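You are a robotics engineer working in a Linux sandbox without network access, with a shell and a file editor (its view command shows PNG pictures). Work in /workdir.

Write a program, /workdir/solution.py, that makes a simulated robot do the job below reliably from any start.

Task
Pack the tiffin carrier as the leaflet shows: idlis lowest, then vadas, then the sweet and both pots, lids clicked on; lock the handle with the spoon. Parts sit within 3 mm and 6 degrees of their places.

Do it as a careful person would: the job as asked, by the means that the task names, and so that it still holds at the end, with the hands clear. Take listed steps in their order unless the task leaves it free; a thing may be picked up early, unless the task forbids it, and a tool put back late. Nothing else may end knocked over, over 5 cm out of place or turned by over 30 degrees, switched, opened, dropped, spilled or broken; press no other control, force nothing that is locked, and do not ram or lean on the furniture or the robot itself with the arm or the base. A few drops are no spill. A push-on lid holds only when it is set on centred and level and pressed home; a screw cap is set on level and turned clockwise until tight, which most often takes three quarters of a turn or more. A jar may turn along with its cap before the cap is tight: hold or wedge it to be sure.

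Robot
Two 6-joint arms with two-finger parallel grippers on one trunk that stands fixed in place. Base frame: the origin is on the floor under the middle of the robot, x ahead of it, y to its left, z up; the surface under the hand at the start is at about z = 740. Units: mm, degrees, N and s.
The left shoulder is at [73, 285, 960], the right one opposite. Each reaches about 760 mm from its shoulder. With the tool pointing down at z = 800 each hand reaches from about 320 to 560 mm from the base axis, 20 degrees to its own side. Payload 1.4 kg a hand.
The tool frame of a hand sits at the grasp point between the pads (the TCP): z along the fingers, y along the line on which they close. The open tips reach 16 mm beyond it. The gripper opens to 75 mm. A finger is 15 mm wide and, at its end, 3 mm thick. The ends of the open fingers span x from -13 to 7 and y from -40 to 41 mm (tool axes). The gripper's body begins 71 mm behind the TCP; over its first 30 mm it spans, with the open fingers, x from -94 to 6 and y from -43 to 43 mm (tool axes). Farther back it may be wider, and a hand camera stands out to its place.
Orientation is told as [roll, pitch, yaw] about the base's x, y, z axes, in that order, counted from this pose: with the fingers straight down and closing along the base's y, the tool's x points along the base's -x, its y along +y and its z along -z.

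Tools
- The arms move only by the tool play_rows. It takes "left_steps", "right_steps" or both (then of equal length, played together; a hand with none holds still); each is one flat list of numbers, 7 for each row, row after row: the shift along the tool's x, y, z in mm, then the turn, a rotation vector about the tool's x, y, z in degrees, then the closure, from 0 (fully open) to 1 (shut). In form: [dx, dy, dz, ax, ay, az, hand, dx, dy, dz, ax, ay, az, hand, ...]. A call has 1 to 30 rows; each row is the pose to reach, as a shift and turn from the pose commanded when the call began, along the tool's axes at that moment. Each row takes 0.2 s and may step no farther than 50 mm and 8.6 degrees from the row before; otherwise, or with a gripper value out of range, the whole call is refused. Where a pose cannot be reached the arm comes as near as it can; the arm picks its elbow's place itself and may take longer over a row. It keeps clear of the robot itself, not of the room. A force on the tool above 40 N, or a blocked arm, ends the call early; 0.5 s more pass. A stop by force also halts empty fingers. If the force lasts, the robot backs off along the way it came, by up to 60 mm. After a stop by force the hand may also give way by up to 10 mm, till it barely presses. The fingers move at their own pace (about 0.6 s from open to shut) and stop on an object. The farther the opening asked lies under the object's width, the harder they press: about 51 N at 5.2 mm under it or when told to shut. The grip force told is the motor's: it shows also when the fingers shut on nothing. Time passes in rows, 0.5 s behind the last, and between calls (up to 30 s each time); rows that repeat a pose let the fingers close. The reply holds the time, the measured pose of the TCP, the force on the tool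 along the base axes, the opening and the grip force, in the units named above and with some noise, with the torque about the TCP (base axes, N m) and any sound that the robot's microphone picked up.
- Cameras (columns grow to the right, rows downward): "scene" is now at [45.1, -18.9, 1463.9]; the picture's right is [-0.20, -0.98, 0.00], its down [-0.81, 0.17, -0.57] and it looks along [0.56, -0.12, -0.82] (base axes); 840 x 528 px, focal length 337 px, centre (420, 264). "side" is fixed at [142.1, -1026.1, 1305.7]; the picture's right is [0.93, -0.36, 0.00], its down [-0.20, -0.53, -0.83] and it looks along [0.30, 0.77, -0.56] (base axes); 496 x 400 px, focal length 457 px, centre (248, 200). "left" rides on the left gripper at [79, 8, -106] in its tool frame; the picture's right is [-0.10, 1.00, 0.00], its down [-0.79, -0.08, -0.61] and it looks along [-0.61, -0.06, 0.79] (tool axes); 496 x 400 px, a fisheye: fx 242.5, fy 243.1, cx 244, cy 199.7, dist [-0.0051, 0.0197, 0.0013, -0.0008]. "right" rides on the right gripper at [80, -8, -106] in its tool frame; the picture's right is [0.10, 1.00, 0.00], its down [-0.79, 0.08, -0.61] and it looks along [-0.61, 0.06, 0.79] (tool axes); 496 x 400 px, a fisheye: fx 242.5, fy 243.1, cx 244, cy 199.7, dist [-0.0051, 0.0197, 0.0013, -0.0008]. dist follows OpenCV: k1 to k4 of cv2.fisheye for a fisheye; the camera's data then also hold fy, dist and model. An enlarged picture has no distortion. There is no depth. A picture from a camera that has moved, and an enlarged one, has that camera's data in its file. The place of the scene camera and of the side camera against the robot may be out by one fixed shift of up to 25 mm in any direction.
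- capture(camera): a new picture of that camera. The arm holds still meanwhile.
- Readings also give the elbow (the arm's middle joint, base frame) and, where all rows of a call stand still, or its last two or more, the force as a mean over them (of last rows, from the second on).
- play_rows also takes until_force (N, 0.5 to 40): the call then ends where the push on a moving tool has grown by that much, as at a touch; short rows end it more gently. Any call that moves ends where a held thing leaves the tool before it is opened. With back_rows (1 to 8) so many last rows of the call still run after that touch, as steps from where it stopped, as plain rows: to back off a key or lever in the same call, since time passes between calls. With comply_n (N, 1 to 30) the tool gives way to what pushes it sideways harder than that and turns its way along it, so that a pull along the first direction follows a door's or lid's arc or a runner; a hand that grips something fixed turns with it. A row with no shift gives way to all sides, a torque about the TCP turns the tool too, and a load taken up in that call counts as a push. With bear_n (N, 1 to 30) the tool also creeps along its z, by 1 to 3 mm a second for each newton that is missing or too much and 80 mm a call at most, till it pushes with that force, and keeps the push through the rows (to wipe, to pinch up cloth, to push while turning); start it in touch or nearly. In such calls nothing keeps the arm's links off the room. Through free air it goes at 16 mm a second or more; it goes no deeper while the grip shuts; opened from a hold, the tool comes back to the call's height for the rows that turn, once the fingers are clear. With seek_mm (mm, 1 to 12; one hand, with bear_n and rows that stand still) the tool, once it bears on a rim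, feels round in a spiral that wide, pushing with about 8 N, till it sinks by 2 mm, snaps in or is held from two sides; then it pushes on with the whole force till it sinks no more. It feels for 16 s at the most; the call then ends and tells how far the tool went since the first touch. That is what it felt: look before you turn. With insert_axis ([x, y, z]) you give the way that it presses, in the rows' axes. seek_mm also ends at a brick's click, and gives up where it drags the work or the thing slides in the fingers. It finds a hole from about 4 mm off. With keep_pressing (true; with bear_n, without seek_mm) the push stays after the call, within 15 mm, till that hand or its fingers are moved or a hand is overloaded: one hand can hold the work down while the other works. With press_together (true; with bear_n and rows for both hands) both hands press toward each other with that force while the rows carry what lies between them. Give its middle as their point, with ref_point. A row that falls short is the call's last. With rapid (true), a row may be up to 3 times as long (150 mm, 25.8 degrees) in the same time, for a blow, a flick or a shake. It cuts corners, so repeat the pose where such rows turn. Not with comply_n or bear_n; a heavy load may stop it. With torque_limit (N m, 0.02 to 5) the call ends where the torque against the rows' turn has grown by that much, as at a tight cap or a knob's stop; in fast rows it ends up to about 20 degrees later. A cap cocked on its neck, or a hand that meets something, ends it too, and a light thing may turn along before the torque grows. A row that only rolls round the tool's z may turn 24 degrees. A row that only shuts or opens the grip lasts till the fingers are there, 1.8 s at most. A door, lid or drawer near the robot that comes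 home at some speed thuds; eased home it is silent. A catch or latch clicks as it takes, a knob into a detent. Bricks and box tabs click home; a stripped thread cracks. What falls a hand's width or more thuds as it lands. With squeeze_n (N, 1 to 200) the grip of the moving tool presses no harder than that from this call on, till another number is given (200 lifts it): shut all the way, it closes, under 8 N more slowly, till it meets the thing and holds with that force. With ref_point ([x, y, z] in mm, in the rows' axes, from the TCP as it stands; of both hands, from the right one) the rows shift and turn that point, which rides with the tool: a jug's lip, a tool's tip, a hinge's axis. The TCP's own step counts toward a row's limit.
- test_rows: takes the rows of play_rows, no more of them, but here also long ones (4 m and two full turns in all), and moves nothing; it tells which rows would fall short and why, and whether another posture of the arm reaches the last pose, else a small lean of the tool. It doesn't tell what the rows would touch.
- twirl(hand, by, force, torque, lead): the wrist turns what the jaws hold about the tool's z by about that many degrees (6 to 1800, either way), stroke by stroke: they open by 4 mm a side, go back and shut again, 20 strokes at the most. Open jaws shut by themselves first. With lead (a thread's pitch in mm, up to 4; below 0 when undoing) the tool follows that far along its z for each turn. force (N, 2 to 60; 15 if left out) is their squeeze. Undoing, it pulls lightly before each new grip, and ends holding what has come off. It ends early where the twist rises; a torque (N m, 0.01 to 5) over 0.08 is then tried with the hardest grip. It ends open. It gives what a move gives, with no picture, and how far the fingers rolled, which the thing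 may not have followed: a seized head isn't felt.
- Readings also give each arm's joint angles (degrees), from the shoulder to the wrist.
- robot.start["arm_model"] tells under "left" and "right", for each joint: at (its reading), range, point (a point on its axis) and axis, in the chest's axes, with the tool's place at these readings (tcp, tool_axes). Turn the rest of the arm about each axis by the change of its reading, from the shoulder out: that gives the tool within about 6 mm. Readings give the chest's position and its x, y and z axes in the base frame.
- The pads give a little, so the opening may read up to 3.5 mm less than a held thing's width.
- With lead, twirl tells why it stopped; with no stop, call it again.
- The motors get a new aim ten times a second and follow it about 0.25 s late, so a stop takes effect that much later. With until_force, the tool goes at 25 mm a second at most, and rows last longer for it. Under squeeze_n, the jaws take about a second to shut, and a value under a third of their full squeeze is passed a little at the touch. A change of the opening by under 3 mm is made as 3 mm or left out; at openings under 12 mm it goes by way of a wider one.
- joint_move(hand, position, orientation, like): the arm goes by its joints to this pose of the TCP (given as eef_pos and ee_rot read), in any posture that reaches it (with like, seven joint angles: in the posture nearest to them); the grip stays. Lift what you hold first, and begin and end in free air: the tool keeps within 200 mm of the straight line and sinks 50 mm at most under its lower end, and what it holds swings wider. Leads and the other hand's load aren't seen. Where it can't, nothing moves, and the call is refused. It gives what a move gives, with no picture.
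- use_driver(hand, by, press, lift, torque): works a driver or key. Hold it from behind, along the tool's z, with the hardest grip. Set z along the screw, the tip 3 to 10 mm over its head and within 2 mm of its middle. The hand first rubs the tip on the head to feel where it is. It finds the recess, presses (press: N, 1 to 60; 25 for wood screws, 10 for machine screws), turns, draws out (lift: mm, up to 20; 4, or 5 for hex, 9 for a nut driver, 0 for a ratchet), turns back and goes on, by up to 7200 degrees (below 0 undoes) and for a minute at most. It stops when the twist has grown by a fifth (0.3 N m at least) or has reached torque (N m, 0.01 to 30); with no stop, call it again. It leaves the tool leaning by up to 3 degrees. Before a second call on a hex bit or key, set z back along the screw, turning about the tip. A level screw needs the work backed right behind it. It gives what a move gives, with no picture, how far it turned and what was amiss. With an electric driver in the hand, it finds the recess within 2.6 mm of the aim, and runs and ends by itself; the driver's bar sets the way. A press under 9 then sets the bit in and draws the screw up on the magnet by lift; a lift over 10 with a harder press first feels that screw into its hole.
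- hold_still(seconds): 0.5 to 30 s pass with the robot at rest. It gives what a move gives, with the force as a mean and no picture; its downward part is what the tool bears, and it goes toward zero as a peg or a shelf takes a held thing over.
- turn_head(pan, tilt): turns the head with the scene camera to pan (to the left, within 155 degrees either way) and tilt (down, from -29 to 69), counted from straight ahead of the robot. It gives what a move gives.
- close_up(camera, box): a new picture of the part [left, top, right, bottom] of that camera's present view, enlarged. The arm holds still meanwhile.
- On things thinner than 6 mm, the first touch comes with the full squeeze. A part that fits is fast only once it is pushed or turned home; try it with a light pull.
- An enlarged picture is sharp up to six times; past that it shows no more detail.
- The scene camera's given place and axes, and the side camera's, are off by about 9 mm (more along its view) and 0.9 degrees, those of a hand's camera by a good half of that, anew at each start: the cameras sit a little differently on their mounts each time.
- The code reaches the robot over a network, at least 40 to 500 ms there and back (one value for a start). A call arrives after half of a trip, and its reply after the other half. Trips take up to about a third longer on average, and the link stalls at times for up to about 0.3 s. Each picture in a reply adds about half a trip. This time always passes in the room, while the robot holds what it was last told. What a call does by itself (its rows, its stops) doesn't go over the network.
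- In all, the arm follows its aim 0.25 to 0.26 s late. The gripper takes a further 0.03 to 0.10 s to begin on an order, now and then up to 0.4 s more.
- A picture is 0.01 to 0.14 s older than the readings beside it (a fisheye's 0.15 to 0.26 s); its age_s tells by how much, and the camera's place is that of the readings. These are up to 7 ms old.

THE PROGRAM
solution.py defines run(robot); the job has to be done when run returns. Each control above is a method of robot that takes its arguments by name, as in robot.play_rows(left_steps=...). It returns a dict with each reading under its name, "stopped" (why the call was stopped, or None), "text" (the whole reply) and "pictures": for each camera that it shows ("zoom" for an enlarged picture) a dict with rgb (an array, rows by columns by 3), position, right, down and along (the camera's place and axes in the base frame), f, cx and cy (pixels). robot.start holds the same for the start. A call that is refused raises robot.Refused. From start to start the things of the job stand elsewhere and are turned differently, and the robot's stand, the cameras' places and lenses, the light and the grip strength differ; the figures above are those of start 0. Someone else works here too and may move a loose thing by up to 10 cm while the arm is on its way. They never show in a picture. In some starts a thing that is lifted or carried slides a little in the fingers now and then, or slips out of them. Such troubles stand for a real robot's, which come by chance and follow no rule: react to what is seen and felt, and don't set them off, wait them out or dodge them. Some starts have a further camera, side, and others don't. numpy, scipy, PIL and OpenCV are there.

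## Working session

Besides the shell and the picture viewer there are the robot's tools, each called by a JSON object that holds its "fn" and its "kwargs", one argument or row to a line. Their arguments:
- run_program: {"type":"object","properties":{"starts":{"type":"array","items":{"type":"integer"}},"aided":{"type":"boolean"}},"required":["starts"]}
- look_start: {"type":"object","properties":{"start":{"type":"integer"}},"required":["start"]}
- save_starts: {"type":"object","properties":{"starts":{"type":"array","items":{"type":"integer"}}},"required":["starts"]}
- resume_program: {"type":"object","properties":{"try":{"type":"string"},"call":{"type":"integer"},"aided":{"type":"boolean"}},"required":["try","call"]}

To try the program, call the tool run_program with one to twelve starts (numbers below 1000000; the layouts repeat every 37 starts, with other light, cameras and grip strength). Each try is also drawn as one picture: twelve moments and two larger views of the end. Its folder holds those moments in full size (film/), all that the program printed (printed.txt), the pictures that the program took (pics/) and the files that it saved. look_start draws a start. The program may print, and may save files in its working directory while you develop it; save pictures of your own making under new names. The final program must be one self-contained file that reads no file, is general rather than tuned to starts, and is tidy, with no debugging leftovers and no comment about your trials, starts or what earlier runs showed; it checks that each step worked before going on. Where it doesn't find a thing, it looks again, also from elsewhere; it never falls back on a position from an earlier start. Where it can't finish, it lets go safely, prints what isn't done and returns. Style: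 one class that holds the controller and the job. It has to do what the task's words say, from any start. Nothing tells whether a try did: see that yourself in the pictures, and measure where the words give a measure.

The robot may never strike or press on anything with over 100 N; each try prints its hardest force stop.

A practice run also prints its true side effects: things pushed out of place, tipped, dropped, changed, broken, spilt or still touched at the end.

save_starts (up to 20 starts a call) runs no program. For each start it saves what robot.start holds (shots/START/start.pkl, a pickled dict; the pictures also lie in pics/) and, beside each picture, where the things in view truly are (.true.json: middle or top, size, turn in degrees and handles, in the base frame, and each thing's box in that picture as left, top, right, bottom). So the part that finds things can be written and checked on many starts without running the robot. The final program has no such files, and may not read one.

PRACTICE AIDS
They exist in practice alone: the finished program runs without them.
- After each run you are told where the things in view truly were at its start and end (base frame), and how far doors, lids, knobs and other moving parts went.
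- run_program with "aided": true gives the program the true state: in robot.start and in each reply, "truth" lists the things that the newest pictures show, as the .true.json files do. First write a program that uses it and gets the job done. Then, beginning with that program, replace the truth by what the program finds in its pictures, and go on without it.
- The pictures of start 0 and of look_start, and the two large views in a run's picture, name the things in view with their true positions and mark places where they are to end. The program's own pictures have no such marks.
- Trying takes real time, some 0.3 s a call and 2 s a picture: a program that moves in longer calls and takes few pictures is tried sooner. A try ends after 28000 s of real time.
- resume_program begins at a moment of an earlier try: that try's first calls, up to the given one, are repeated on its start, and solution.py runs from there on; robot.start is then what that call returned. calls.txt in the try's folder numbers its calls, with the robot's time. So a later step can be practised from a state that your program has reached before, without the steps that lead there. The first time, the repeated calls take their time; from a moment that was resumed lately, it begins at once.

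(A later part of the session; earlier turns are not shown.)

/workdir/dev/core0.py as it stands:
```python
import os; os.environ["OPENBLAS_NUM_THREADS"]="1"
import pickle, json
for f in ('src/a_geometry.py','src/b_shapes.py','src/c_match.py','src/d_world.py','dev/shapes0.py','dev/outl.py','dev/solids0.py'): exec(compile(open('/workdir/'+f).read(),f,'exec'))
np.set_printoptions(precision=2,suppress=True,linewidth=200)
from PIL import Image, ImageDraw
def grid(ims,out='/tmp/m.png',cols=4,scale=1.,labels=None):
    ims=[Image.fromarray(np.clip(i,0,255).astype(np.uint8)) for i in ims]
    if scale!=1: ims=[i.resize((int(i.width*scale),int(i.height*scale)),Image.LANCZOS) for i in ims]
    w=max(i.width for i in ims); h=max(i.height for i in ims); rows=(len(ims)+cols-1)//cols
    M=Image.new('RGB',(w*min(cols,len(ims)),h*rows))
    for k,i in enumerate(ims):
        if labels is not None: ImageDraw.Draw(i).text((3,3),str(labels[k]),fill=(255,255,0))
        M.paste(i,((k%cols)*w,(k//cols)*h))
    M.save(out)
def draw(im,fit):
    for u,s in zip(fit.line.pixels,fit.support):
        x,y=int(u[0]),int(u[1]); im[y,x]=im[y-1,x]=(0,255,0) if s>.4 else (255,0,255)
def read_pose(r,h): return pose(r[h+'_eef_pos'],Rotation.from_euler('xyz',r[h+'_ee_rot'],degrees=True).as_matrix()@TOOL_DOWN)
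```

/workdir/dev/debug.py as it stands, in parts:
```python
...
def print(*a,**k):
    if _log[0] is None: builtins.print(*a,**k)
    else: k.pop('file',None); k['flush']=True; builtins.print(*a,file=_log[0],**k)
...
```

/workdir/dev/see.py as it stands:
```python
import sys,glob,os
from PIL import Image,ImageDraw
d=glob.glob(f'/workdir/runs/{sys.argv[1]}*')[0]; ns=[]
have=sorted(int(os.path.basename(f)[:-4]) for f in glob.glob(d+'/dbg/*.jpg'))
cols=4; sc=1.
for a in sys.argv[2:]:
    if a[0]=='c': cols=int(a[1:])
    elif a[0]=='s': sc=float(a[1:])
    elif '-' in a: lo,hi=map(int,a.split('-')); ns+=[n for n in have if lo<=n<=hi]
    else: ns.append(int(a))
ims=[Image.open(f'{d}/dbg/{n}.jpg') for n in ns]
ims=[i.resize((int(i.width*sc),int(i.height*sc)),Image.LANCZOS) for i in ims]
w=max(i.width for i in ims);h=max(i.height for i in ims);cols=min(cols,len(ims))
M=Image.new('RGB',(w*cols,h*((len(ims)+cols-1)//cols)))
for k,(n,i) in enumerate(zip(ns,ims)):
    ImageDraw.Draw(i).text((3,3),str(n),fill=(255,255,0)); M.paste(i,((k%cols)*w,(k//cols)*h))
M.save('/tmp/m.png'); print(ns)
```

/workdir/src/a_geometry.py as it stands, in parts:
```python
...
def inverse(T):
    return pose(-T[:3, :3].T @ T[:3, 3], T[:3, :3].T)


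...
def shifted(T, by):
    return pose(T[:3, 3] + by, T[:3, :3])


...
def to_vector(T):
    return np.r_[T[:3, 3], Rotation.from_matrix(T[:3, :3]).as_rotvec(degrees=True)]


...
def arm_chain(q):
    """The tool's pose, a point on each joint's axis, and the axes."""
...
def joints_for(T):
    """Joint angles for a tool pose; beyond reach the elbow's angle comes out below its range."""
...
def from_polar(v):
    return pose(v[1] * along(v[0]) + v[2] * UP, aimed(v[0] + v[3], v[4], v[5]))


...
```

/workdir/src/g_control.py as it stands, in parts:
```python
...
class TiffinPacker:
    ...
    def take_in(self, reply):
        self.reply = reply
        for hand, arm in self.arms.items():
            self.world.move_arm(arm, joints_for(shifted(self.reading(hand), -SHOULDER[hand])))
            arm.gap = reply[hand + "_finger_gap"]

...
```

```bash
cd /workdir; awk '/^STEP 4/,/#338 TAKE/' runs/017_start0/log.txt | cut -c1-170
```

```text
STEP 4 the first idli call 226 t 376 real 507 cpu 58
  #226 TAKE idli0 left tilt 30 side 8 room 16/6 at [378 -2 744]
      #229 travel right to [-82 232 49 -4 11 2] miss 3.8
      #230 gap left 64 {} -> 64.0 F 0.1
      #233 travel left to [-44 432 -160 -6 30 8] miss 2.3
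      ~234 l idli0 ok1 sc 0.80 sh 0.97 su 0 ch [-0.3 -0.5 -0.2 -0.1 -0.0 -0.0] pr [2.6 1.8 1.7]
      #236 settle left 2.2>1.0 in 1 off [0.7 -0.4 -0.5] F [0.0 0.6 -0.1]
      ~237 l idli0 ok1 sc 0.74 sh 0.97 su 3 ch [-0.1 -0.9 -0.2 -0.0 0.1 -0.0] pr [1.3 0.5 1.1]
      #239 settle left 1.0>0.4 in 1 off [0.4 -0.0 0.1] F [1.6 -1.9 -0.4]
   #240 STOPPED play_rows: stopped in row 2 (left hand): the held thing left the tool; the commanded pose is now the measured one
   #240 TEXT stopped in row 2 (left hand): the held thing left the tool; the commanded pose is now the measured one
      #240 gap left 46 {'squeeze_n': 6.0} -> 45.8 F 4.5
      ~242 l idli0 ok2 sc 0.62 sh 0.80 su 4 ch [-0.2 0.2 -0.7 -0.4 2.7 -0.0] pr [1.8 0.9 1.3]
  #242 taken True in hand off [0.6 0.0 0.4 -0.5 2.7 -0.0]
      #244 travel left to [-31 556 -131 -5 33 9] miss 3.4
      #246 settle left 4.0>0.5 in 1 off [0.4 -0.0 -0.4] F [0.8 0.0 0.5]
      ~247 l tin0 ok1 sc 0.81 sh 0.73 su 2 ch [-0.7 2.4 0.8 0.3 -0.0 0.1] pr [2.1 2.2 1.8]
      ~247 l idli0 REJ2 sc 0.42 sh 0.97 su 3 ch [1.1 -0.8 2.9 1.4 -6.0 -0.9] pr [1.4 0.4 0.7]
      #251 settle left 2.7>0.7 in 4 off [-0.6 0.1 -0.0] F [0.0 0.6 0.0]
      ~252 l tin0 ok1 sc 0.82 sh 0.71 su 1 ch [0.4 0.3 0.1 0.1 -0.0 0.0] pr [0.5 0.6 0.6]
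      ~252 l idli0 REJ2 sc 0.40 sh 0.95 su 1 ch [-1.2 -0.7 2.7 0.3 -1.4 -0.0] pr [1.4 0.5 0.8]
      #254 settle left 2.9>1.4 in 1 off [-0.1 -0.8 1.1] F [-0.3 1.4 -0.4]
      ~255 l tin0 ok1 sc 0.63 sh 0.66 su 2 ch [0.3 0.9 -0.0 0.1 0.0 -0.0] pr [0.8 1.0 1.0]
      ~255 l idli0 REJ2 sc 0.36 sh 0.53 su 3 ch [7.1 0.8 -2.0 -0.7 2.8 0.5] pr [1.4 0.6 0.8]
      #261 settle left 1.6>0.6 in 6 off [0.1 -0.2 0.6] F [0.3 0.3 -0.6]
      #268 settle left 6.6>1.0 in 6 off [0.7 -0.6 0.3] F [-0.3 1.1 -0.4]
   #269 NOTE seat [0.91 -1.52 3.90]
      #270 gap left 53 {} -> 52.8 F 0.0
      #274 travel left to [-25 497 -55 80 -5 -26] miss 2.7
      ~275 l tin0 ok1 sc 0.82 sh 0.88 su 4 ch [0.6 0.9 -0.9 -0.2 -0.1 -0.4] pr [2.6 2.2 1.9]
      ~275 l idli0 ok1 sc 0.71 sh 1.00 su 5 ch [2.2 0.9 -0.2 0.0 0.0 -0.2] pr [2.4 2.0 0.7]
   #275 NOTE idli off [12.61 33.91 0.03]
   #275 NOTE push [-15.63 32.65 -0.00] 0.00 [-115.58 0.00 0.00]
  #275 TAKE idli0 left tilt 32 side 8 room 5/6 at [547 3 747]
      #276 gap left 54 {} -> 52.8 F 0.1
      #279 travel left to [-31 565 -158 -5 32 8] miss 5.4
      ~280 l idli0 ok2 sc 0.49 sh 1.00 su 1 ch [1.2 0.4 1.7 -0.0 -0.2 0.2] pr [1.7 2.1 1.9]
      #283 settle left 6.1>1.3 in 2 off [0.5 -0.6 1.0] F [-0.3 -0.1 -0.2]
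      ~284 l idli0 REJ2 sc 0.25 sh 0.78 su 0 ch [2.2 0.7 -0.2 -0.0 0.0 0.5] pr [1.0 0.6 1.0]
      #287 settle left 1.9>0.8 in 2 off [0.2 -0.4 -0.6] F [0.1 0.6 -0.7]
      #288 gap left 46 {'squeeze_n': 6.0} -> 45.4 F 5.2
      ~290 l idli0 REJ2 sc 0.35 sh 0.75 su 2 ch [-0.4 0.8 1.8 5.6 2.4 -0.2] pr [1.7 0.9 1.4]
  #290 taken True in hand off [0.4 0.0 0.7 0.3 0.2 0.1]
      #291 travel left to [-31 561 -130 -7 32 8] miss 6.3
      ~292 l tin0 ok1 sc 0.79 sh 0.70 su 1 ch [-0.1 -1.2 -0.2 -0.1 -0.0 0.1] pr [1.2 1.4 1.4]
      ~292 l idli0 REJ2 sc 0.42 sh 0.92 su 5 ch [0.5 -1.8 5.3 0.4 -6.7 -1.2] pr [1.6 0.9 1.3]
      #299 settle left 6.3>3.2 in 6 off [0.4 0.0 -3.2] F [-0.5 -0.1 -0.5]
      ~300 l tin0 ok1 sc 0.81 sh 0.71 su 4 ch [1.4 0.2 -0.0 0.1 -0.1 -0.1] pr [0.8 0.8 0.9]
      ~300 l idli0 REJ2 sc 0.47 sh 0.94 su 1 ch [-1.0 -0.3 3.2 2.1 2.0 0.3] pr [1.6 1.0 1.4]
      #307 settle left 6.3>1.3 in 6 off [0.6 0.1 -1.0] F [-0.4 0.1 -0.6]
      ~308 l tin0 ok1 sc 0.82 sh 0.71 su 0 ch [0.1 -0.1 -0.0 0.0 0.0 0.0] pr [0.7 0.8 0.8]
      ~308 l idli0 REJ2 sc 0.46 sh 0.79 su 2 ch [0.9 0.2 3.1 5.4 0.2 -1.1] pr [1.6 1.0 1.4]
      #314 settle left 1.6>1.2 in 6 off [0.5 -0.5 0.9] F [-1.5 1.0 -0.5]
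      #317 settle left 7.9>1.7 in 2 off [0.9 -0.3 -1.3] F [-2.2 2.3 0.0]
      ~318 l tin0 ok1 sc 0.69 sh 0.69 su 1 ch [0.2 0.8 0.2 0.1 0.0 -0.0] pr [0.9 1.0 1.1]
      ~318 l idli0 REJ2 sc 0.31 sh 0.60 su 4 ch [2.7 1.7 0.4 8.1 1.7 0.3] pr [1.7 1.1 1.4]
      #324 settle left 2.4>2.8 in 6 off [0.3 -0.8 2.6] F [-1.3 0.5 -0.1]
      #331 settle left 1.6>1.8 in 6 off [-0.6 -0.8 -1.5] F [-2.3 1.3 -0.7]
   #332 NOTE seat [1.98 -1.41 7.72]
      #333 gap left 53 {} -> 53.2 F 0.2
      #337 travel left to [-25 498 -55 80 -5 -26] miss 6.4
      ~338 l tin0 ok1 sc 0.72 sh 0.87 su 1 ch [0.4 -0.6 -0.9 -0.0 -0.0 0.2] pr [2.5 2.1 1.8]
      ~338 l idli0 ok1 sc 0.65 sh 0.74 su 9 ch [5.3 -2.3 -0.2 -0.0 0.0 -0.5] pr [2.6 2.3 0.7]
   #338 NOTE idli off [14.77 36.99 0.33]
   #338 NOTE push [-16.47 36.28 -0.00] 0.00 [-114.42 0.00 0.00]
  #338 TAKE idli0 left tilt 32 side 8 room 5/6 at [547 -1 747]
```

```bash
cd /workdir; python dev/see.py 017_start0 234 237 242 247 255 275 280 284 318 338 c5 s0.9; head -c 1500 runs/017_start0/calls.txt; cat dev/fric.py
```

```text
[234, 237, 242, 247, 255, 275, 280, 284, 318, 338]
1 5.5 s play_rows
2 8.0 s play_rows
3 12.7 s play_rows
4 13.9 s turn_head
5 14.2 s capture
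6 14.6 s capture
7 17.1 s close_up
8 18.2 s close_up
9 19.2 s close_up
10 20.3 s close_up
11 21.1 s close_up
12 25.7 s close_up
13 26.2 s close_up
14 26.7 s close_up
15 27.2 s close_up
16 29.0 s close_up
17 29.7 s close_up
18 30.3 s close_up
19 31.0 s close_up
20 31.5 s close_up
21 32.8 s close_up
22 33.3 s close_up
23 33.9 s close_up
24 34.4 s close_up
25 34.9 s close_up
26 42.9 s play_rows
27 44.2 s play_rows
28 45.8 s play_rows
29 46.0 s close_up
30 46.5 s capture
31 51.0 s play_rows
32 52.4 s play_rows
33 52.6 s close_up
34 53.0 s capture
35 58.2 s play_rows
36 60.2 s play_rows
37 61.5 s play_rows
38 61.8 s close_up
39 62.2 s capture
40 67.3 s play_rows
41 67.6 s capture
42 72.8 s play_rows
43 74.3 s play_rows
44 79.2 s play_rows
45 80.8 s play_rows
46 82.3 s play_rows
47 82.5 s close_up
48 83.0 s capture
49 87.6 s play_rows
50 89.0 s play_rows
51 89.2 s close_up
52 89.6 s capture
53 95.2 s play_rows
54 97.1 s play_rows
55 98.5 s play_rows
56 98.7 s close_up
57 99.1 s capture
58 104.5 s play_rows
59 104.7 s capture
60 114.4 s play_rows
61 119.4 s play_rows
62 119.6 s close_up
63 121.2 s play_rows
64 122.1 s play_rows
65 123.0 s play_rows
66 123.3 s close_up
67 125.5 s play_rows
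68 126.4 s play_rows
69 127.5 s play_rows
70 128.4 s play_rows
71 128.7 s close_up
72 130.8 s play_rows
73 131.8 s play_rows
74 132.8 s play_rows
75 133.7 s play_rows
76 134.6 s play_rows
77 135.6 s play_rowsimport sys; sys.path.insert(0,'/workdir/dev')
exec(open('/workdir/dev/kinfit.py').read().split('arms=[')[0])
for run in ('009_start1','009_start2','009_start4','009_start6','004_start0'):
    L=[e for e in pickle.load(open(f'/workdir/runs/{run}/log.pkl','rb')) if e['kind'] in('go','jm')]
    for h in HANDS:
        M=[e for e in L if e['h']==h]
        if len(M)<10: continue
        qc=np.array([joints_for(h,e['cmd']) for e in M]); qr=np.array([joints_for(h,read_pose(e['r'],h)) for e in M]); tau=np.array([torques(h,q) for q in qr])
        dq=np.diff(qc,axis=0); er=(qr-qc)[1:]; tau=tau[1:]; s=''
        for j in range(6):
            ok=np.abs(dq[:,j])>2
            if ok.sum()<5: continue
            A=np.c_[np.sign(dq[ok,j]),np.ones(ok.sum()),tau[ok,j]*(j>0)]; x=np.linalg.lstsq(A,er[ok,j],rcond=None)[0]
            s+=f' | {x[0]:.2f} {x[1]:.2f} {x[2]:.2f} ~{np.std(A@x-er[ok,j]):.2f}'
        print(run[4:],h[0],s)
    if run=='004_start0':
        for a,b in list(zip(dq,er))[-26:]: print(a,b)
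```

View /tmp/m.png

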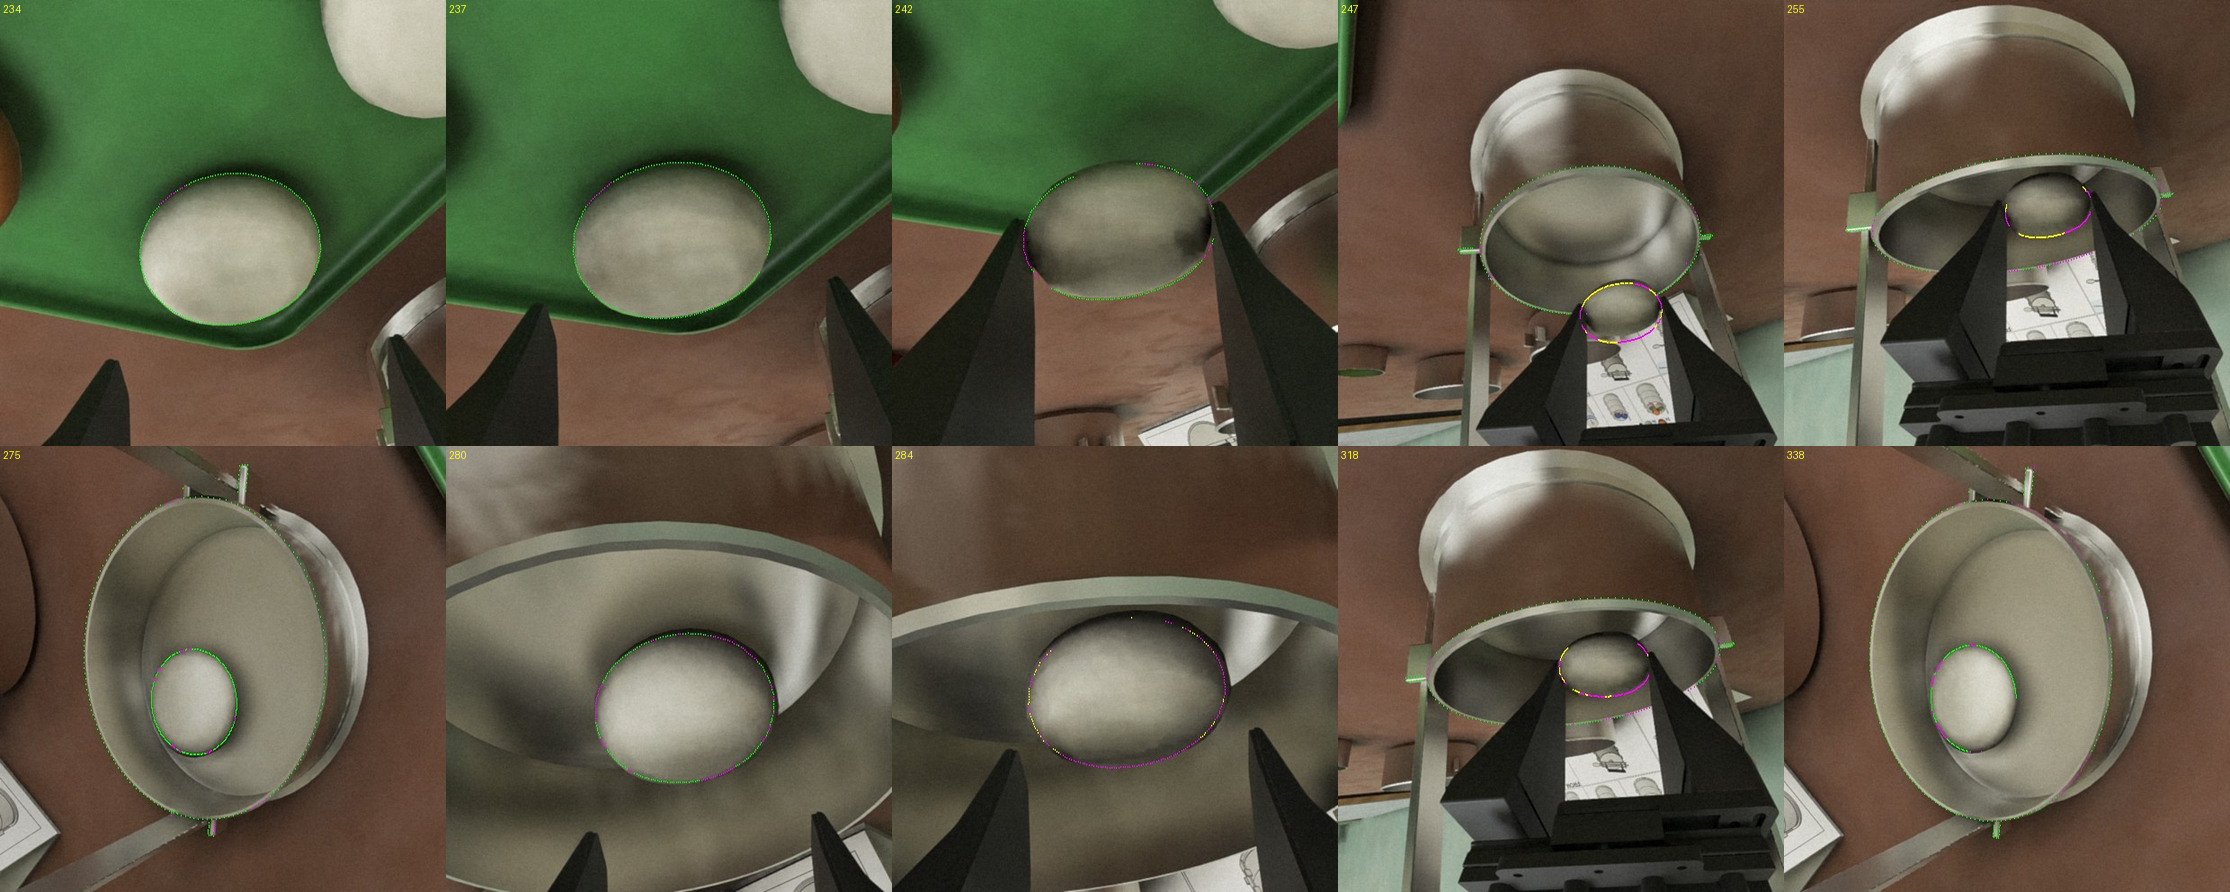

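```bash
cd /workdir; awk '/^STEP 2/,/#172 TAKE/' runs/017_start10/log.txt | cut -c1-150 | grep -v settle; awk '/^STEP 5/,/#423 taken/' runs/017_start13/log.txt | cut -c1-150
```

```text
STEP 2 the frame call 58 t 103 real 154 cpu 26
  #58 TAKE frame0 right tilt 15 side 0 room 39/39 at [556 -162 740]
      #59 gap right 42 {} -> 42.0 F 0.0
      #60 travel right to [19 458 5 -30 15 -0] miss 2.3
      ~61 r frame0 ok1 sc 0.83 sh 0.91 su 3 ch [1.1 -1.4 0.5 -0.1 0.2 0.1] pr [2.5 2.4 2.3]
      ~64 r frame0 ok1 sc 0.79 sh 0.93 su 3 ch [-0.1 1.0 0.8 0.0 0.1 -0.1] pr [1.5 1.3 1.1]
      #66 gap right 0 {'squeeze_n': 40.0} -> 17.5 F 35.6
      ~68 r frame0 ok1 sc 0.77 sh 0.88 su 1 ch [1.3 0.1 -0.3 -0.0 -0.1 -0.1] pr [1.6 1.5 1.1]
  #68 taken True in hand off [2.5 -0.3 1.3 -0.1 -0.0 -0.0]
      #70 travel right to [25 380 -20 32 15 -0] miss 7.9
      ~71 r frame0 ok1 sc 0.71 sh 0.87 su 0 ch [0.1 0.0 -0.2 -0.1 -0.1 -0.2] pr [0.7 0.6 0.7]
      #79 gap right 32 {} -> 31.5 F 0.1
      ~81 r frame0 ok1 sc 0.85 sh 0.80 su 2 ch [-2.8 0.3 0.5 -0.2 0.2 0.2] pr [2.7 2.5 1.5]
   TRUE in frame: frame[-0.0 0.0 93.0]y0t0
STEP 3 the tin for the idlis call 81 t 144 real 206 cpu 36
  #81 TAKE tin0 left tilt 22 side 0 room 31/24 at [543 11 740]
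      #83 travel right to [-83 226 48 -2 12 -0] miss 5.7
      #84 gap left 26 {} -> 26.2 F 0.0
      #86 travel left to [-29 509 -132 65 22 0] miss 3.5
      ~87 l tin0 ok1 sc 0.87 sh 0.78 su 5 ch [0.2 -1.9 5.5 -0.4 0.1 0.1] pr [2.7 2.8 3.0]
      ~90 l tin0 ok1 sc 0.80 sh 0.75 su 4 ch [1.1 -0.4 0.7 -0.1 0.0 0.1] pr [0.7 1.0 0.9]
      #96 gap left 0 {'squeeze_n': 40.0} -> 3.1 F 35.9
      ~98 l tin0 ok1 sc 0.76 sh 0.71 su 3 ch [0.5 -0.2 1.5 -0.4 0.5 1.2] pr [1.4 1.2 1.1]
  #98 taken True in hand off [0.1 -1.6 3.6 -1.9 1.2 1.0]
      #99 travel left to [-22 569 -144 -15 22 2] miss 6.7
      ~100 l tin0 ok1 sc 0.81 sh 0.71 su 1 ch [0.3 0.4 0.4 -0.1 -0.2 0.2] pr [0.6 0.9 0.6]
      #105 gap left 17 {} -> 17.1 F 0.0
      ~107 l tin0 REJ2 sc 0.37 sh 0.84 su 21 ch [13.6 -15.6 6.0 -0.5 -0.4 -0.6] pr [2.4 2.4 1.8]
      #109 travel left to [71 235 50 -0 13 0] miss 1.5
      ~113 s tin1 ok1 sc 0.92 sh 1.00 su 0 ch [0.8 0.5 0.0 -0.0 0.0 -0.3] pr [8.0 8.0 0.8]
      ~115 s frame0 ok1 sc 0.73 sh 1.00 su 1 ch [0.9 -1.5 0.4 0.0 0.1 0.5] pr [8.0 8.0 0.6]
      ~111 s tin2 ok1 sc 0.84 sh 1.00 su 0 ch [1.7 0.0 0.0 -0.0 0.0 0.1] pr [8.0 8.0 0.6]
      ~114 s lid0 ok1 sc 0.96 sh 1.00 su 0 ch [1.7 -0.6 0.1 -0.0 -0.0 0.0] pr [8.0 8.0 0.8]
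      ~112 s tin0 ok1 sc 0.88 sh 1.00 su 0 ch [1.5 0.3 0.0 0.0 0.0 -0.0] pr [8.0 8.0 0.6]
  #115 TAKE tin0 right tilt 22 side 0 room 12/14 at [560 42 740]
      #116 gap right 26 {} -> 25.5 F 0.1
      #119 travel right to [31 563 -132 -41 22 -0] miss 2.5
      ~120 r tin0 ok1 sc 0.76 sh 0.95 su 3 ch [-2.5 -0.1 3.2 -0.2 0.3 -0.2] pr [2.3 2.4 2.5]
      ~126 r tin0 ok1 sc 0.83 sh 0.79 su 2 ch [-0.5 0.8 0.3 -0.0 0.1 -0.0] pr [1.1 1.0 1.2]
      #133 gap right 0 {'squeeze_n': 40.0} -> 3.1 F 36.3
      ~135 r tin0 ok1 sc 0.83 sh 0.73 su 3 ch [1.2 -0.4 0.2 -1.2 -0.3 -1.6] pr [1.6 1.1 1.3]
  #135 taken True in hand off [-0.6 -0.9 1.4 -2.1 0.2 -1.4]
      #137 travel right to [22 458 29 27 22 -2] miss 6.5
      ~138 r tin0 ok2 sc 0.61 sh 0.73 su 1 ch [0.1 -0.1 0.1 -0.2 0.1 0.0] pr [0.6 0.6 0.5]
      ~138 r frame0 REJ2 sc 0.04 sh 0.48 su 2 ch [4.8 6.1 -0.0 0.0 0.0 0.2] pr [2.1 2.2 1.4]
      ~139 r tin0 ok1 sc 0.64 sh 0.73 su 2 ch [-0.0 -0.0 0.1 -0.0 0.1 -0.1] pr [0.5 0.5 0.4]
      ~139 r frame0 REJ2 sc 0.05 sh 0.52 su 1 ch [5.0 0.8 0.3 -0.0 -0.0 -3.0] pr [2.1 2.2 1.4]
      ~140 s frame0 REJ2 sc 0.02 sh 0.72 su 0 ch [-0.3 2.0 0.0 0.0 -0.0 -0.0] pr [0.3 0.4 0.6]
   TROUBLE the frame is not where it was @ run/debug_run/attempt/stack_tin/lower/watch
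the tin for the idlis: the frame is not where it was
  #140 RECOVER 1
   TRUE in frame: frame[0.0 -0.0 93.0]y0t0
      #142 travel right to [9 533 -142 -17 22 -3] miss 3.9
      ~143 r tin0 ok2 sc 0.60 sh 0.72 su 1 ch [-0.1 0.4 0.2 0.1 0.0 -0.2] pr [0.7 0.7 0.6]
      #148 gap right 17 {} -> 17.1 F 0.1
      ~150 r tin0 ok1 sc 0.86 sh 0.90 su 1 ch [0.9 0.6 1.2 -0.0 0.3 -0.1] pr [2.4 2.2 1.7]
      #152 travel right to [-83 227 48 -2 11 -0] miss 5.4
      ~166 s vada0 ok1 sc 0.95 sh 1.00 su 0 ch [-0.1 -0.1 0.0 0.0 -0.0 0.0] pr [8.0 8.0 0.9]
      ~167 s vada2 ok1 sc 0.94 sh 1.00 su 0 ch [-0.1 -0.2 0.0 0.0 0.0 -0.0] pr [8.0 8.0 0.9]
      ~168 s vada1 ok1 sc 0.95 sh 1.00 su 0 ch [-0.1 -0.2 0.0 0.0 -0.0 0.0] pr [8.0 8.0 0.9]
      ~169 s pot0 ok1 sc 0.99 sh 1.00 su 0 ch [0.2 -0.1 0.0 -0.0 -0.0 0.0] pr [8.0 8.0 0.6]
      ~163 s spoon0 ok1 sc 0.96 sh 1.00 su 0 ch [0.1 0.0 0.0 0.0 0.0 0.0] pr [8.0 8.0 0.9]
      ~166 s idli1 ok1 sc 0.97 sh 1.00 su 1 ch [0.6 0.2 0.1 0.0 0.0 -0.1] pr [8.0 8.0 0.9]
      ~166 s idli0 ok1 sc 0.98 sh 1.00 su 1 ch [0.8 0.1 0.1 0.0 -0.0 -0.0] pr [8.0 8.0 0.8]
      ~172 s laddoo0 ok1 sc 0.97 sh 1.00 su 0 ch [0.7 -0.1 0.0 -0.0 -0.0 -0.1] pr [8.0 8.0 0.6]
      ~155 s tin1 ok1 sc 0.91 sh 1.00 su 0 ch [0.7 0.4 0.0 -0.0 0.0 -0.2] pr [8.0 8.0 0.6]
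      ~167 s idli2 ok1 sc 0.97 sh 1.00 su 1 ch [0.8 0.5 0.1 0.0 0.0 -0.1] pr [8.0 8.0 0.9]
      ~158 s lid0 ok1 sc 0.96 sh 1.00 su 0 ch [0.8 -0.6 0.1 -0.0 -0.0 0.2] pr [8.0 8.0 0.7]
      ~170 s pot1 ok1 sc 0.98 sh 1.00 su 0 ch [-0.3 0.8 0.0 -0.0 -0.0 0.0] pr [8.0 8.0 0.7]
      ~159 s handle0 ok1 sc 0.81 sh 1.00 su 0 ch [-1.4 -0.0 0.0 -0.0 0.0 0.0] pr [8.0 8.0 0.6]
      ~154 s tin2 ok1 sc 0.89 sh 1.00 su 0 ch [1.4 -0.3 0.0 -0.0 0.0 0.2] pr [8.0 8.0 0.5]
      ~171 s cap0 ok1 sc 0.87 sh 1.00 su 1 ch [1.1 -0.9 0.0 -0.0 -0.0 0.2] pr [8.0 8.0 0.6]
      ~156 s tin0 ok1 sc 0.85 sh 1.00 su 0 ch [0.3 0.0 -0.0 0.0 0.0 0.0] pr [8.0 8.0 0.5]
      ~157 s cap1 ok1 sc 0.86 sh 1.00 su 0 ch [0.9 -0.3 0.0 -0.0 -0.0 -0.2] pr [8.0 8.0 0.6]
      ~157 s frame0 ok1 sc 0.75 sh 1.00 su 0 ch [0.5 -0.6 0.1 0.0 -0.0 0.4] pr [8.0 8.0 0.5]
  #172 TAKE tin0 right tilt 22 side 0 room 39/14 at [601 -158 740]
STEP 5 the second idli call 389 t 659 real 866 cpu 95
  #389 TAKE idli1 left tilt 30 side -6 room 14/5 at [390 252 744]
      #390 gap left 64 {} -> 64.5 F 0.1
      #392 travel left to [-8 330 -160 -2 30 -6] miss 3.4
      ~393 l idli1 ok1 sc 0.70 sh 0.94 su 3 ch [-1.6 1.9 -0.9 0.4 0.3 0.3] pr [1.9 1.4 1.3]
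      #395 settle left 2.7>1.6 in 1 off [0.7 1.4 -0.1] F [0.4 0.3 0.1]
      ~396 l idli1 ok1 sc 0.64 sh 1.00 su 2 ch [0.3 0.4 0.1 0.1 -0.1 0.0] pr [0.8 0.3 0.7]
      ~398 l idli1 ok1 sc 0.75 sh 0.99 su 2 ch [-0.9 -0.4 -0.2 -0.1 0.2 0.0] pr [1.1 0.5 0.8]
      #401 settle left 2.8>0.5 in 2 off [0.0 0.4 -0.2] F [-0.1 0.2 -0.4]
      #402 gap left 46 {'squeeze_n': 6.0} -> 45.4 F 0.1
      #403 gap left 51 {} -> 51.2 F 0.0
      #404 gap left 45 {'squeeze_n': 6.0} -> 45.4 F 0.1
      #405 gap left 51 {} -> 51.4 F 0.1
      #406 gap left 44 {'squeeze_n': 6.0} -> 45.4 F 0.1
      #407 gap left 51 {} -> 51.4 F 0.1
      #408 gap left 64 {} -> 64.5 F 0.0
  #409 taken False
  #409 TAKE idli1 left tilt 30 side -6 room 14/5 at [390 252 744]
      #410 gap left 64 {} -> 64.5 F 0.1
      #411 travel left to [-8 330 -160 -2 30 -6] miss 1.1
      ~412 l idli1 ok2 sc 0.54 sh 0.95 su 1 ch [0.1 -1.3 -0.3 0.1 0.0 0.4] pr [6.2 6.1 1.0]
      #414 settle left 2.8>1.3 in 1 off [-0.8 0.9 0.1] F [0.8 0.4 0.1]
      ~415 l idli1 ok2 sc 0.57 sh 0.98 su 2 ch [0.3 0.1 -0.7 0.1 0.1 0.4] pr [1.4 0.5 0.9]
      #417 gap left 46 {'squeeze_n': 6.0} -> 45.4 F 0.1
      #418 gap left 51 {} -> 51.4 F 0.0
      #419 gap left 45 {'squeeze_n': 6.0} -> 44.3 F 0.1
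      #420 gap left 51 {} -> 51.4 F 0.1
      #421 gap left 44 {'squeeze_n': 6.0} -> 42.2 F 3.9
      ~423 l idli1 ok2 sc 0.67 sh 0.34 su 1 ch [3.5 -1.2 -2.1 0.6 1.2 -2.3] pr [1.9 0.9 1.2]
  #423 taken True in hand off [4.1 -0.7 -1.1 1.1 1.1 -1.5]
```

View /workdir/runs/017_start10/film.png

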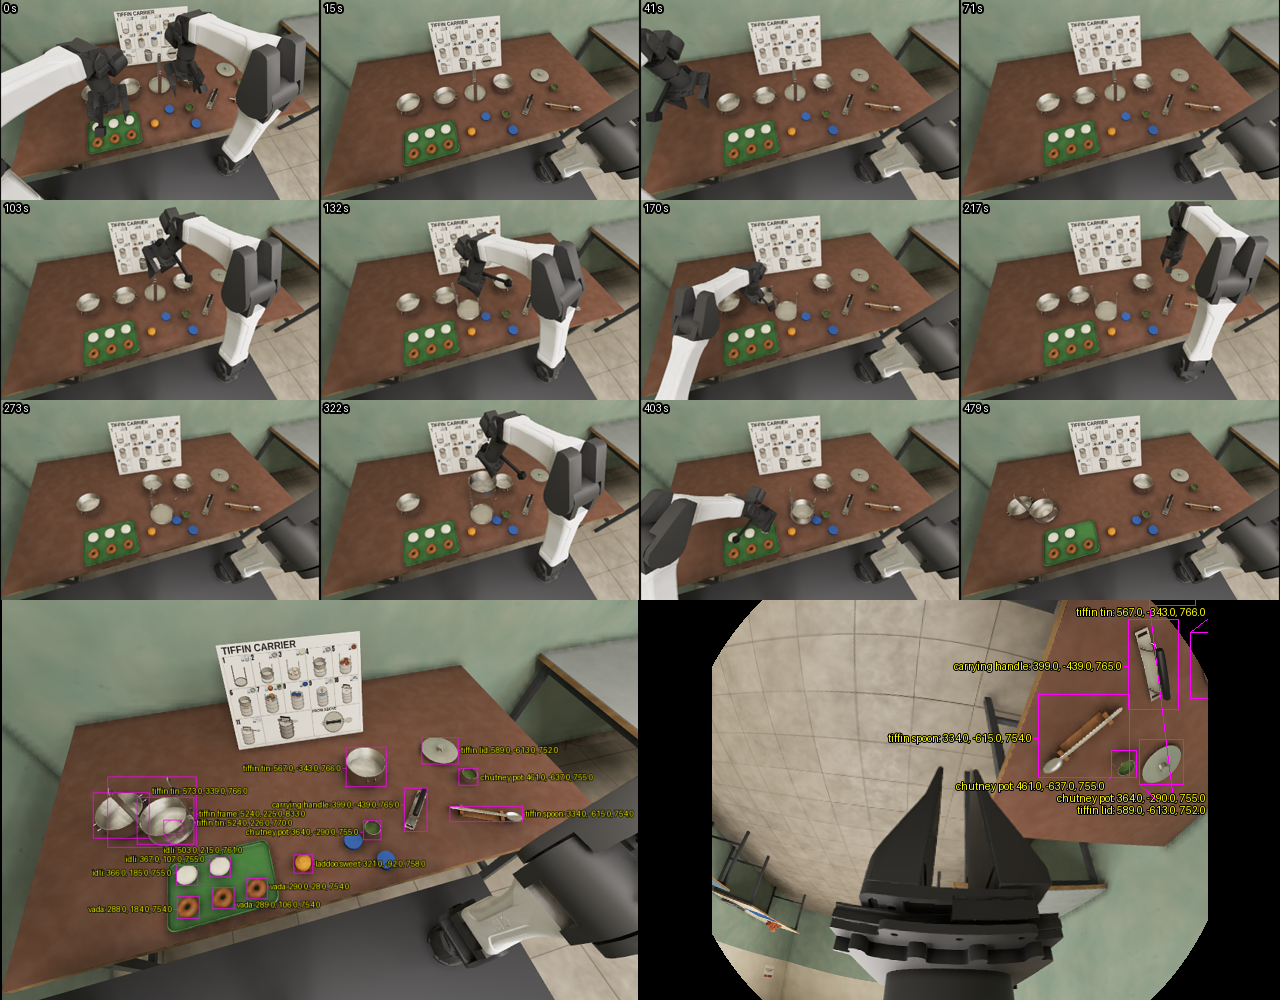

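```bash
cd /workdir; awk '/^STEP 4/,/lost the carrier @/' runs/017_start10/log.txt | cut -c1-150 | tail -32; python dev/fric.py 2>&1 | cut -c1-200; head -30 dev/kinfit.py
```

```text
      #238 gap left 46 {'squeeze_n': 6.0} -> 45.5 F 4.8
      ~240 l idli0 ok1 sc 0.67 sh 0.94 su 1 ch [1.1 -0.1 -0.1 0.1 0.2 -0.2] pr [1.8 0.9 1.4]
  #240 taken True in hand off [0.9 0.2 0.3 0.4 0.1 -0.1]
      #242 travel left to [-55 566 -129 27 20 -7] miss 4.9
      #247 settle left 9.1>2.1 in 4 off [0.3 -1.2 1.6] F [-0.7 2.2 -0.5]
      ~248 l tin0 ok1 sc 0.77 sh 0.75 su 6 ch [0.9 -3.1 4.9 -0.7 0.4 0.3] pr [2.5 2.7 2.4]
      ~248 l idli0 ok1 sc 0.63 sh 0.94 su 1 ch [0.5 -0.2 -0.3 0.3 0.1 -0.1] pr [1.2 0.4 0.9]
      #255 settle left 2.0>5.2 in 6 off [-1.5 1.6 -4.6] F [-1.9 2.4 -1.1]
      ~256 l tin0 ok1 sc 0.72 sh 0.67 su 1 ch [0.8 0.3 -0.0 0.0 0.0 0.1] pr [1.0 1.1 1.2]
      ~256 l idli0 ok1 sc 0.63 sh 0.94 su 0 ch [0.2 -0.0 -0.2 0.1 0.1 -0.1] pr [1.1 0.4 0.9]
      #263 settle left 3.5>1.7 in 6 off [0.8 0.0 -1.5] F [1.2 -0.1 0.1]
      ~264 l tin0 ok1 sc 0.77 sh 0.77 su 2 ch [-0.8 -0.7 0.9 -0.2 0.1 -0.1] pr [0.8 0.9 1.0]
      ~264 l idli0 ok2 sc 0.69 sh 0.59 su 2 ch [4.5 -1.2 -2.8 1.9 -3.4 0.5] pr [1.0 0.4 0.8]
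      #271 settle left 5.4>11.6 in 6 off [3.3 -4.3 10.2] F [1.5 -2.5 -0.8]
      #274 settle left 8.6>0.9 in 2 off [0.8 0.2 0.0] F [-0.4 0.7 0.2]
      ~275 l tin0 ok1 sc 0.80 sh 0.65 su 4 ch [1.1 -1.8 1.7 -0.3 0.2 0.3] pr [1.8 1.6 1.9]
      ~275 l idli0 ok2 sc 0.67 sh 0.55 su 0 ch [1.5 0.2 -1.1 1.7 1.4 1.1] pr [1.8 0.6 1.5]
      #282 settle left 8.9>1.1 in 6 off [0.4 -0.6 -0.8] F [-1.0 0.1 0.3]
      ~283 l tin0 ok1 sc 0.80 sh 0.65 su 6 ch [2.2 -0.7 0.4 -0.1 0.1 0.3] pr [1.1 1.2 1.3]
      ~283 l idli0 ok2 sc 0.56 sh 0.63 su 0 ch [0.3 -0.1 -0.2 0.0 -0.3 0.1] pr [2.1 0.7 1.7]
      #289 settle left 2.1>2.0 in 6 off [0.8 -1.1 1.4] F [-1.8 2.4 -0.5]
      #291 settle left 5.6>0.7 in 1 off [-0.6 0.1 0.3] F [0.4 -0.8 0.4]
   #292 NOTE seat [0.67 0.16 1.61]
      #293 gap left 53 {} -> 53.5 F 0.1
   TROUBLE no clear way for the left arm @ attempt/put_piece/check_tin/inspect/travel/travel
the first idli: no clear way for the left arm
  #294 RECOVER 2
   TRUE in frame: frame[0.0 -0.0 93.0]y0t0 tin[-0.6 0.8 30.0]y1t0 idli[-15.6 20.8 21.0]y63t0
      #297 travel left to [71 237 47 0 12 -1] miss 1.6
      ~298 s tin0 REJ2 sc 0.01 sh 0.86 su 0 ch [-0.3 -1.1 0.0 0.0 0.0 -2.0] pr [1.5 1.5 0.5]
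      ~299 s tin0 REJ2 sc 0.09 sh 0.98 su 10 ch [-56.0 -71.0 -0.2 0.0 0.0 -4.1] pr [30.1 30.0 0.5]
   TROUBLE lost the carrier @ run/debug_run/attempt/recover/recover/find_stack
Traceback (most recent call last):
  File "/workdir/dev/fric.py", line 2, in <module>
    exec(open('/workdir/dev/kinfit.py').read().split('arms=[')[0])
    ~~~~^^^^^^^^^^^^^^^^^^^^^^^^^^^^^^^^^^^^^^^^^^^^^^^^^^^^^^^^^^
  File "<string>", line 2, in <module>
  File "/workdir/dev/core0.py", line 3, in <module>
    for f in ('src/a_geometry.py','src/b_shapes.py','src/c_match.py','src/d_world.py','dev/shapes0.py','dev/outl.py','dev/solids0.py'): exec(compile(open('/workdir/'+f).read(),f,'exec'))
                                                                                                                                                     ~~~~^^^^^^^^^^^^^^^
FileNotFoundError: [Errno 2] No such file or directory: '/workdir/src/c_match.py'
import sys; sys.path.insert(0,'/workdir/dev')
from core0 import *
from scipy.optimize import least_squares
PP=pickle.load(open('/workdir/dev/poses.pkl','rb'))
def torques(h,q):
    T,p,a=arm_chain(h,q); ms=[(1.5,(p[1]+p[2])/2,1),(1.0,(p[2]+p[3])/2,2),(.45,(p[3]+p[4])/2,3),(.4,p[4],4),(.8,moved(T,[-35,0,-95]),5)]
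    return np.array([sum(np.cross(c-p[j],[0,0,-9.81e-3*m])@a[j] for m,c,k in ms if k>=j) for j in range(6)])
arms=[(h,R['X'][h],R['off'][h],[G for G in R['G'] if G['h']==h]) for R in PP for h in HANDS]
for h,X,o,Gs in arms:
    for G in Gs: G['tau']=torques(h,G['read']); w,V=np.linalg.eigh(G['A']+1e-6*np.eye(6)); G['W']=np.linalg.cholesky(np.linalg.inv(V@np.diag(1/np.maximum(w,1e-6))@V.T+np.diag([.3,.3,.3,.03,.03,.03])**2)).T
def res(v,mode,raw=False):
    out=[]; g=v[:12]
    for k,(h,X,o,Gs) in enumerate(arms):
        p=v[12+12*k:][:12]
        for G in Gs:
            q=G['read']+o+p[:6]+g[:6]*(G['tau']-[0,5,4,1,0,0])*(mode>0)+g[6:]*np.tanh(G['tau']/.05)*(mode>1)*[0,1,0,1,1,1]
            e=to_vector(inverse(G['C'])@tool_pose(h,q)@X@from_vector(p[6:])); out.append(e if raw else G['W']@e)
        if not raw: out.append(p/np.r_[[3]*6,[.5]*3,[.15]*3])
    return np.array(out) if raw else np.concatenate(out+[g])
for mode in (0,1,2):
    s=least_squares(res,np.zeros(12+12*len(arms)),args=(mode,),loss='soft_l1',max_nfev=8); r=res(s.x,mode,True)
    print(mode,round(s.cost),s.x[:12].round(3),np.median(np.abs(r),0)*1.48)
print(np.array([np.r_[o+s.x[12+12*k:][:6],s.x[18+12*k:][:6]] for k,(h,X,o,Gs) in enumerate(arms)]))
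print(np.median([G['sd'] for a in arms for G in a[3]],0))
```

```bash
cd /workdir; cat > solution.py <<'EOF'
exec(open('/workdir/dev/core.py').read())
def run(robot):
    J=TiffinPacker(robot); L=[]; rng=np.random.default_rng(1)
    def go(qs,tag):
        rows={}
        for h in HANDS:
            aims=[shifted(arm_chain(q[h])[0],SHOULDER[h]) for q in qs]
            rows[h+'_steps']=np.ravel([np.r_[to_vector(inverse(J.command[h])@a),0] for a in aims]).tolist(); J.command[h]=aims[-1]
        r=robot.play_rows(**rows); J.take_in(r); log(qs,tag)
    def log(qs,tag):
        r=J.reply
        L.append(dict(tag=tag,t=r['time'],stopped=r['stopped'],cmd={h:np.array([q[h] for q in qs]) for h in HANDS},read={h:J.arms[h].read.copy() for h in HANDS},
            F={h:r[h+'_wrist_force'] for h in HANDS},raw={h:r[h+'_joint angles'] if h+'_joint angles' in r else None for h in HANDS}))
    cur={h:J.arms[h].read.copy() for h in HANDS}
    for k,(rad,yaw,tilt) in enumerate(((530,15,32),(400,-30,15),(520,60,28))):
        rad=rad-(30 if k==2 else 0)
        base={h:joints_for(from_polar([0,rad,30,yaw,tilt,0])) for h in HANDS}
        go([{h:cur[h]+(base[h]-cur[h])*s for h in HANDS} for s in np.linspace(0,1,29)[1:]]+[base],f'{k}move')
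        at=lambda d:{h:base[h]+d for h in HANDS}
        J.take_in(robot.hold_still(seconds=3)); log([base],f'{k}hold')
        d=np.zeros(6); sg=np.array([1,1,-1,1,1,1.])
        for s in [1]*10+[-1]*20+[1]*16:
            d=d+0.15*s*sg; go([at(d)],f'{k}ramp')
        J.take_in(robot.hold_still(seconds=3)); log([at(d)],f'{k}hold')
        for i in range(36):
            n=(1,1,3,6)[i%4]; e=np.clip(0.5*d+rng.normal(size=6)*1.1,-2.2,2.2)
            go([at(d+(e-d)*(j+1)/n) for j in range(n)],f'{k}rand{n}'); d=e
        for i in range(12):
            e=np.clip(rng.normal(size=6)*0.7,-1.5,1.5); amps=([.8,-.7,.6,-.5,.4,-.3,0],[.8,.8,-.7,-.7,.6,.6,-.5,-.5,.4,.4,-.3,-.3,0])[i%2]
            go([at(e+a*sg) for a in amps],f'{k}dither{i%2}'); d=e
        cur=at(d)
    pickle.dump(L,open('fric.pkl','wb')); print(list(J.reply))
EOF
```

```text
(no output)
```

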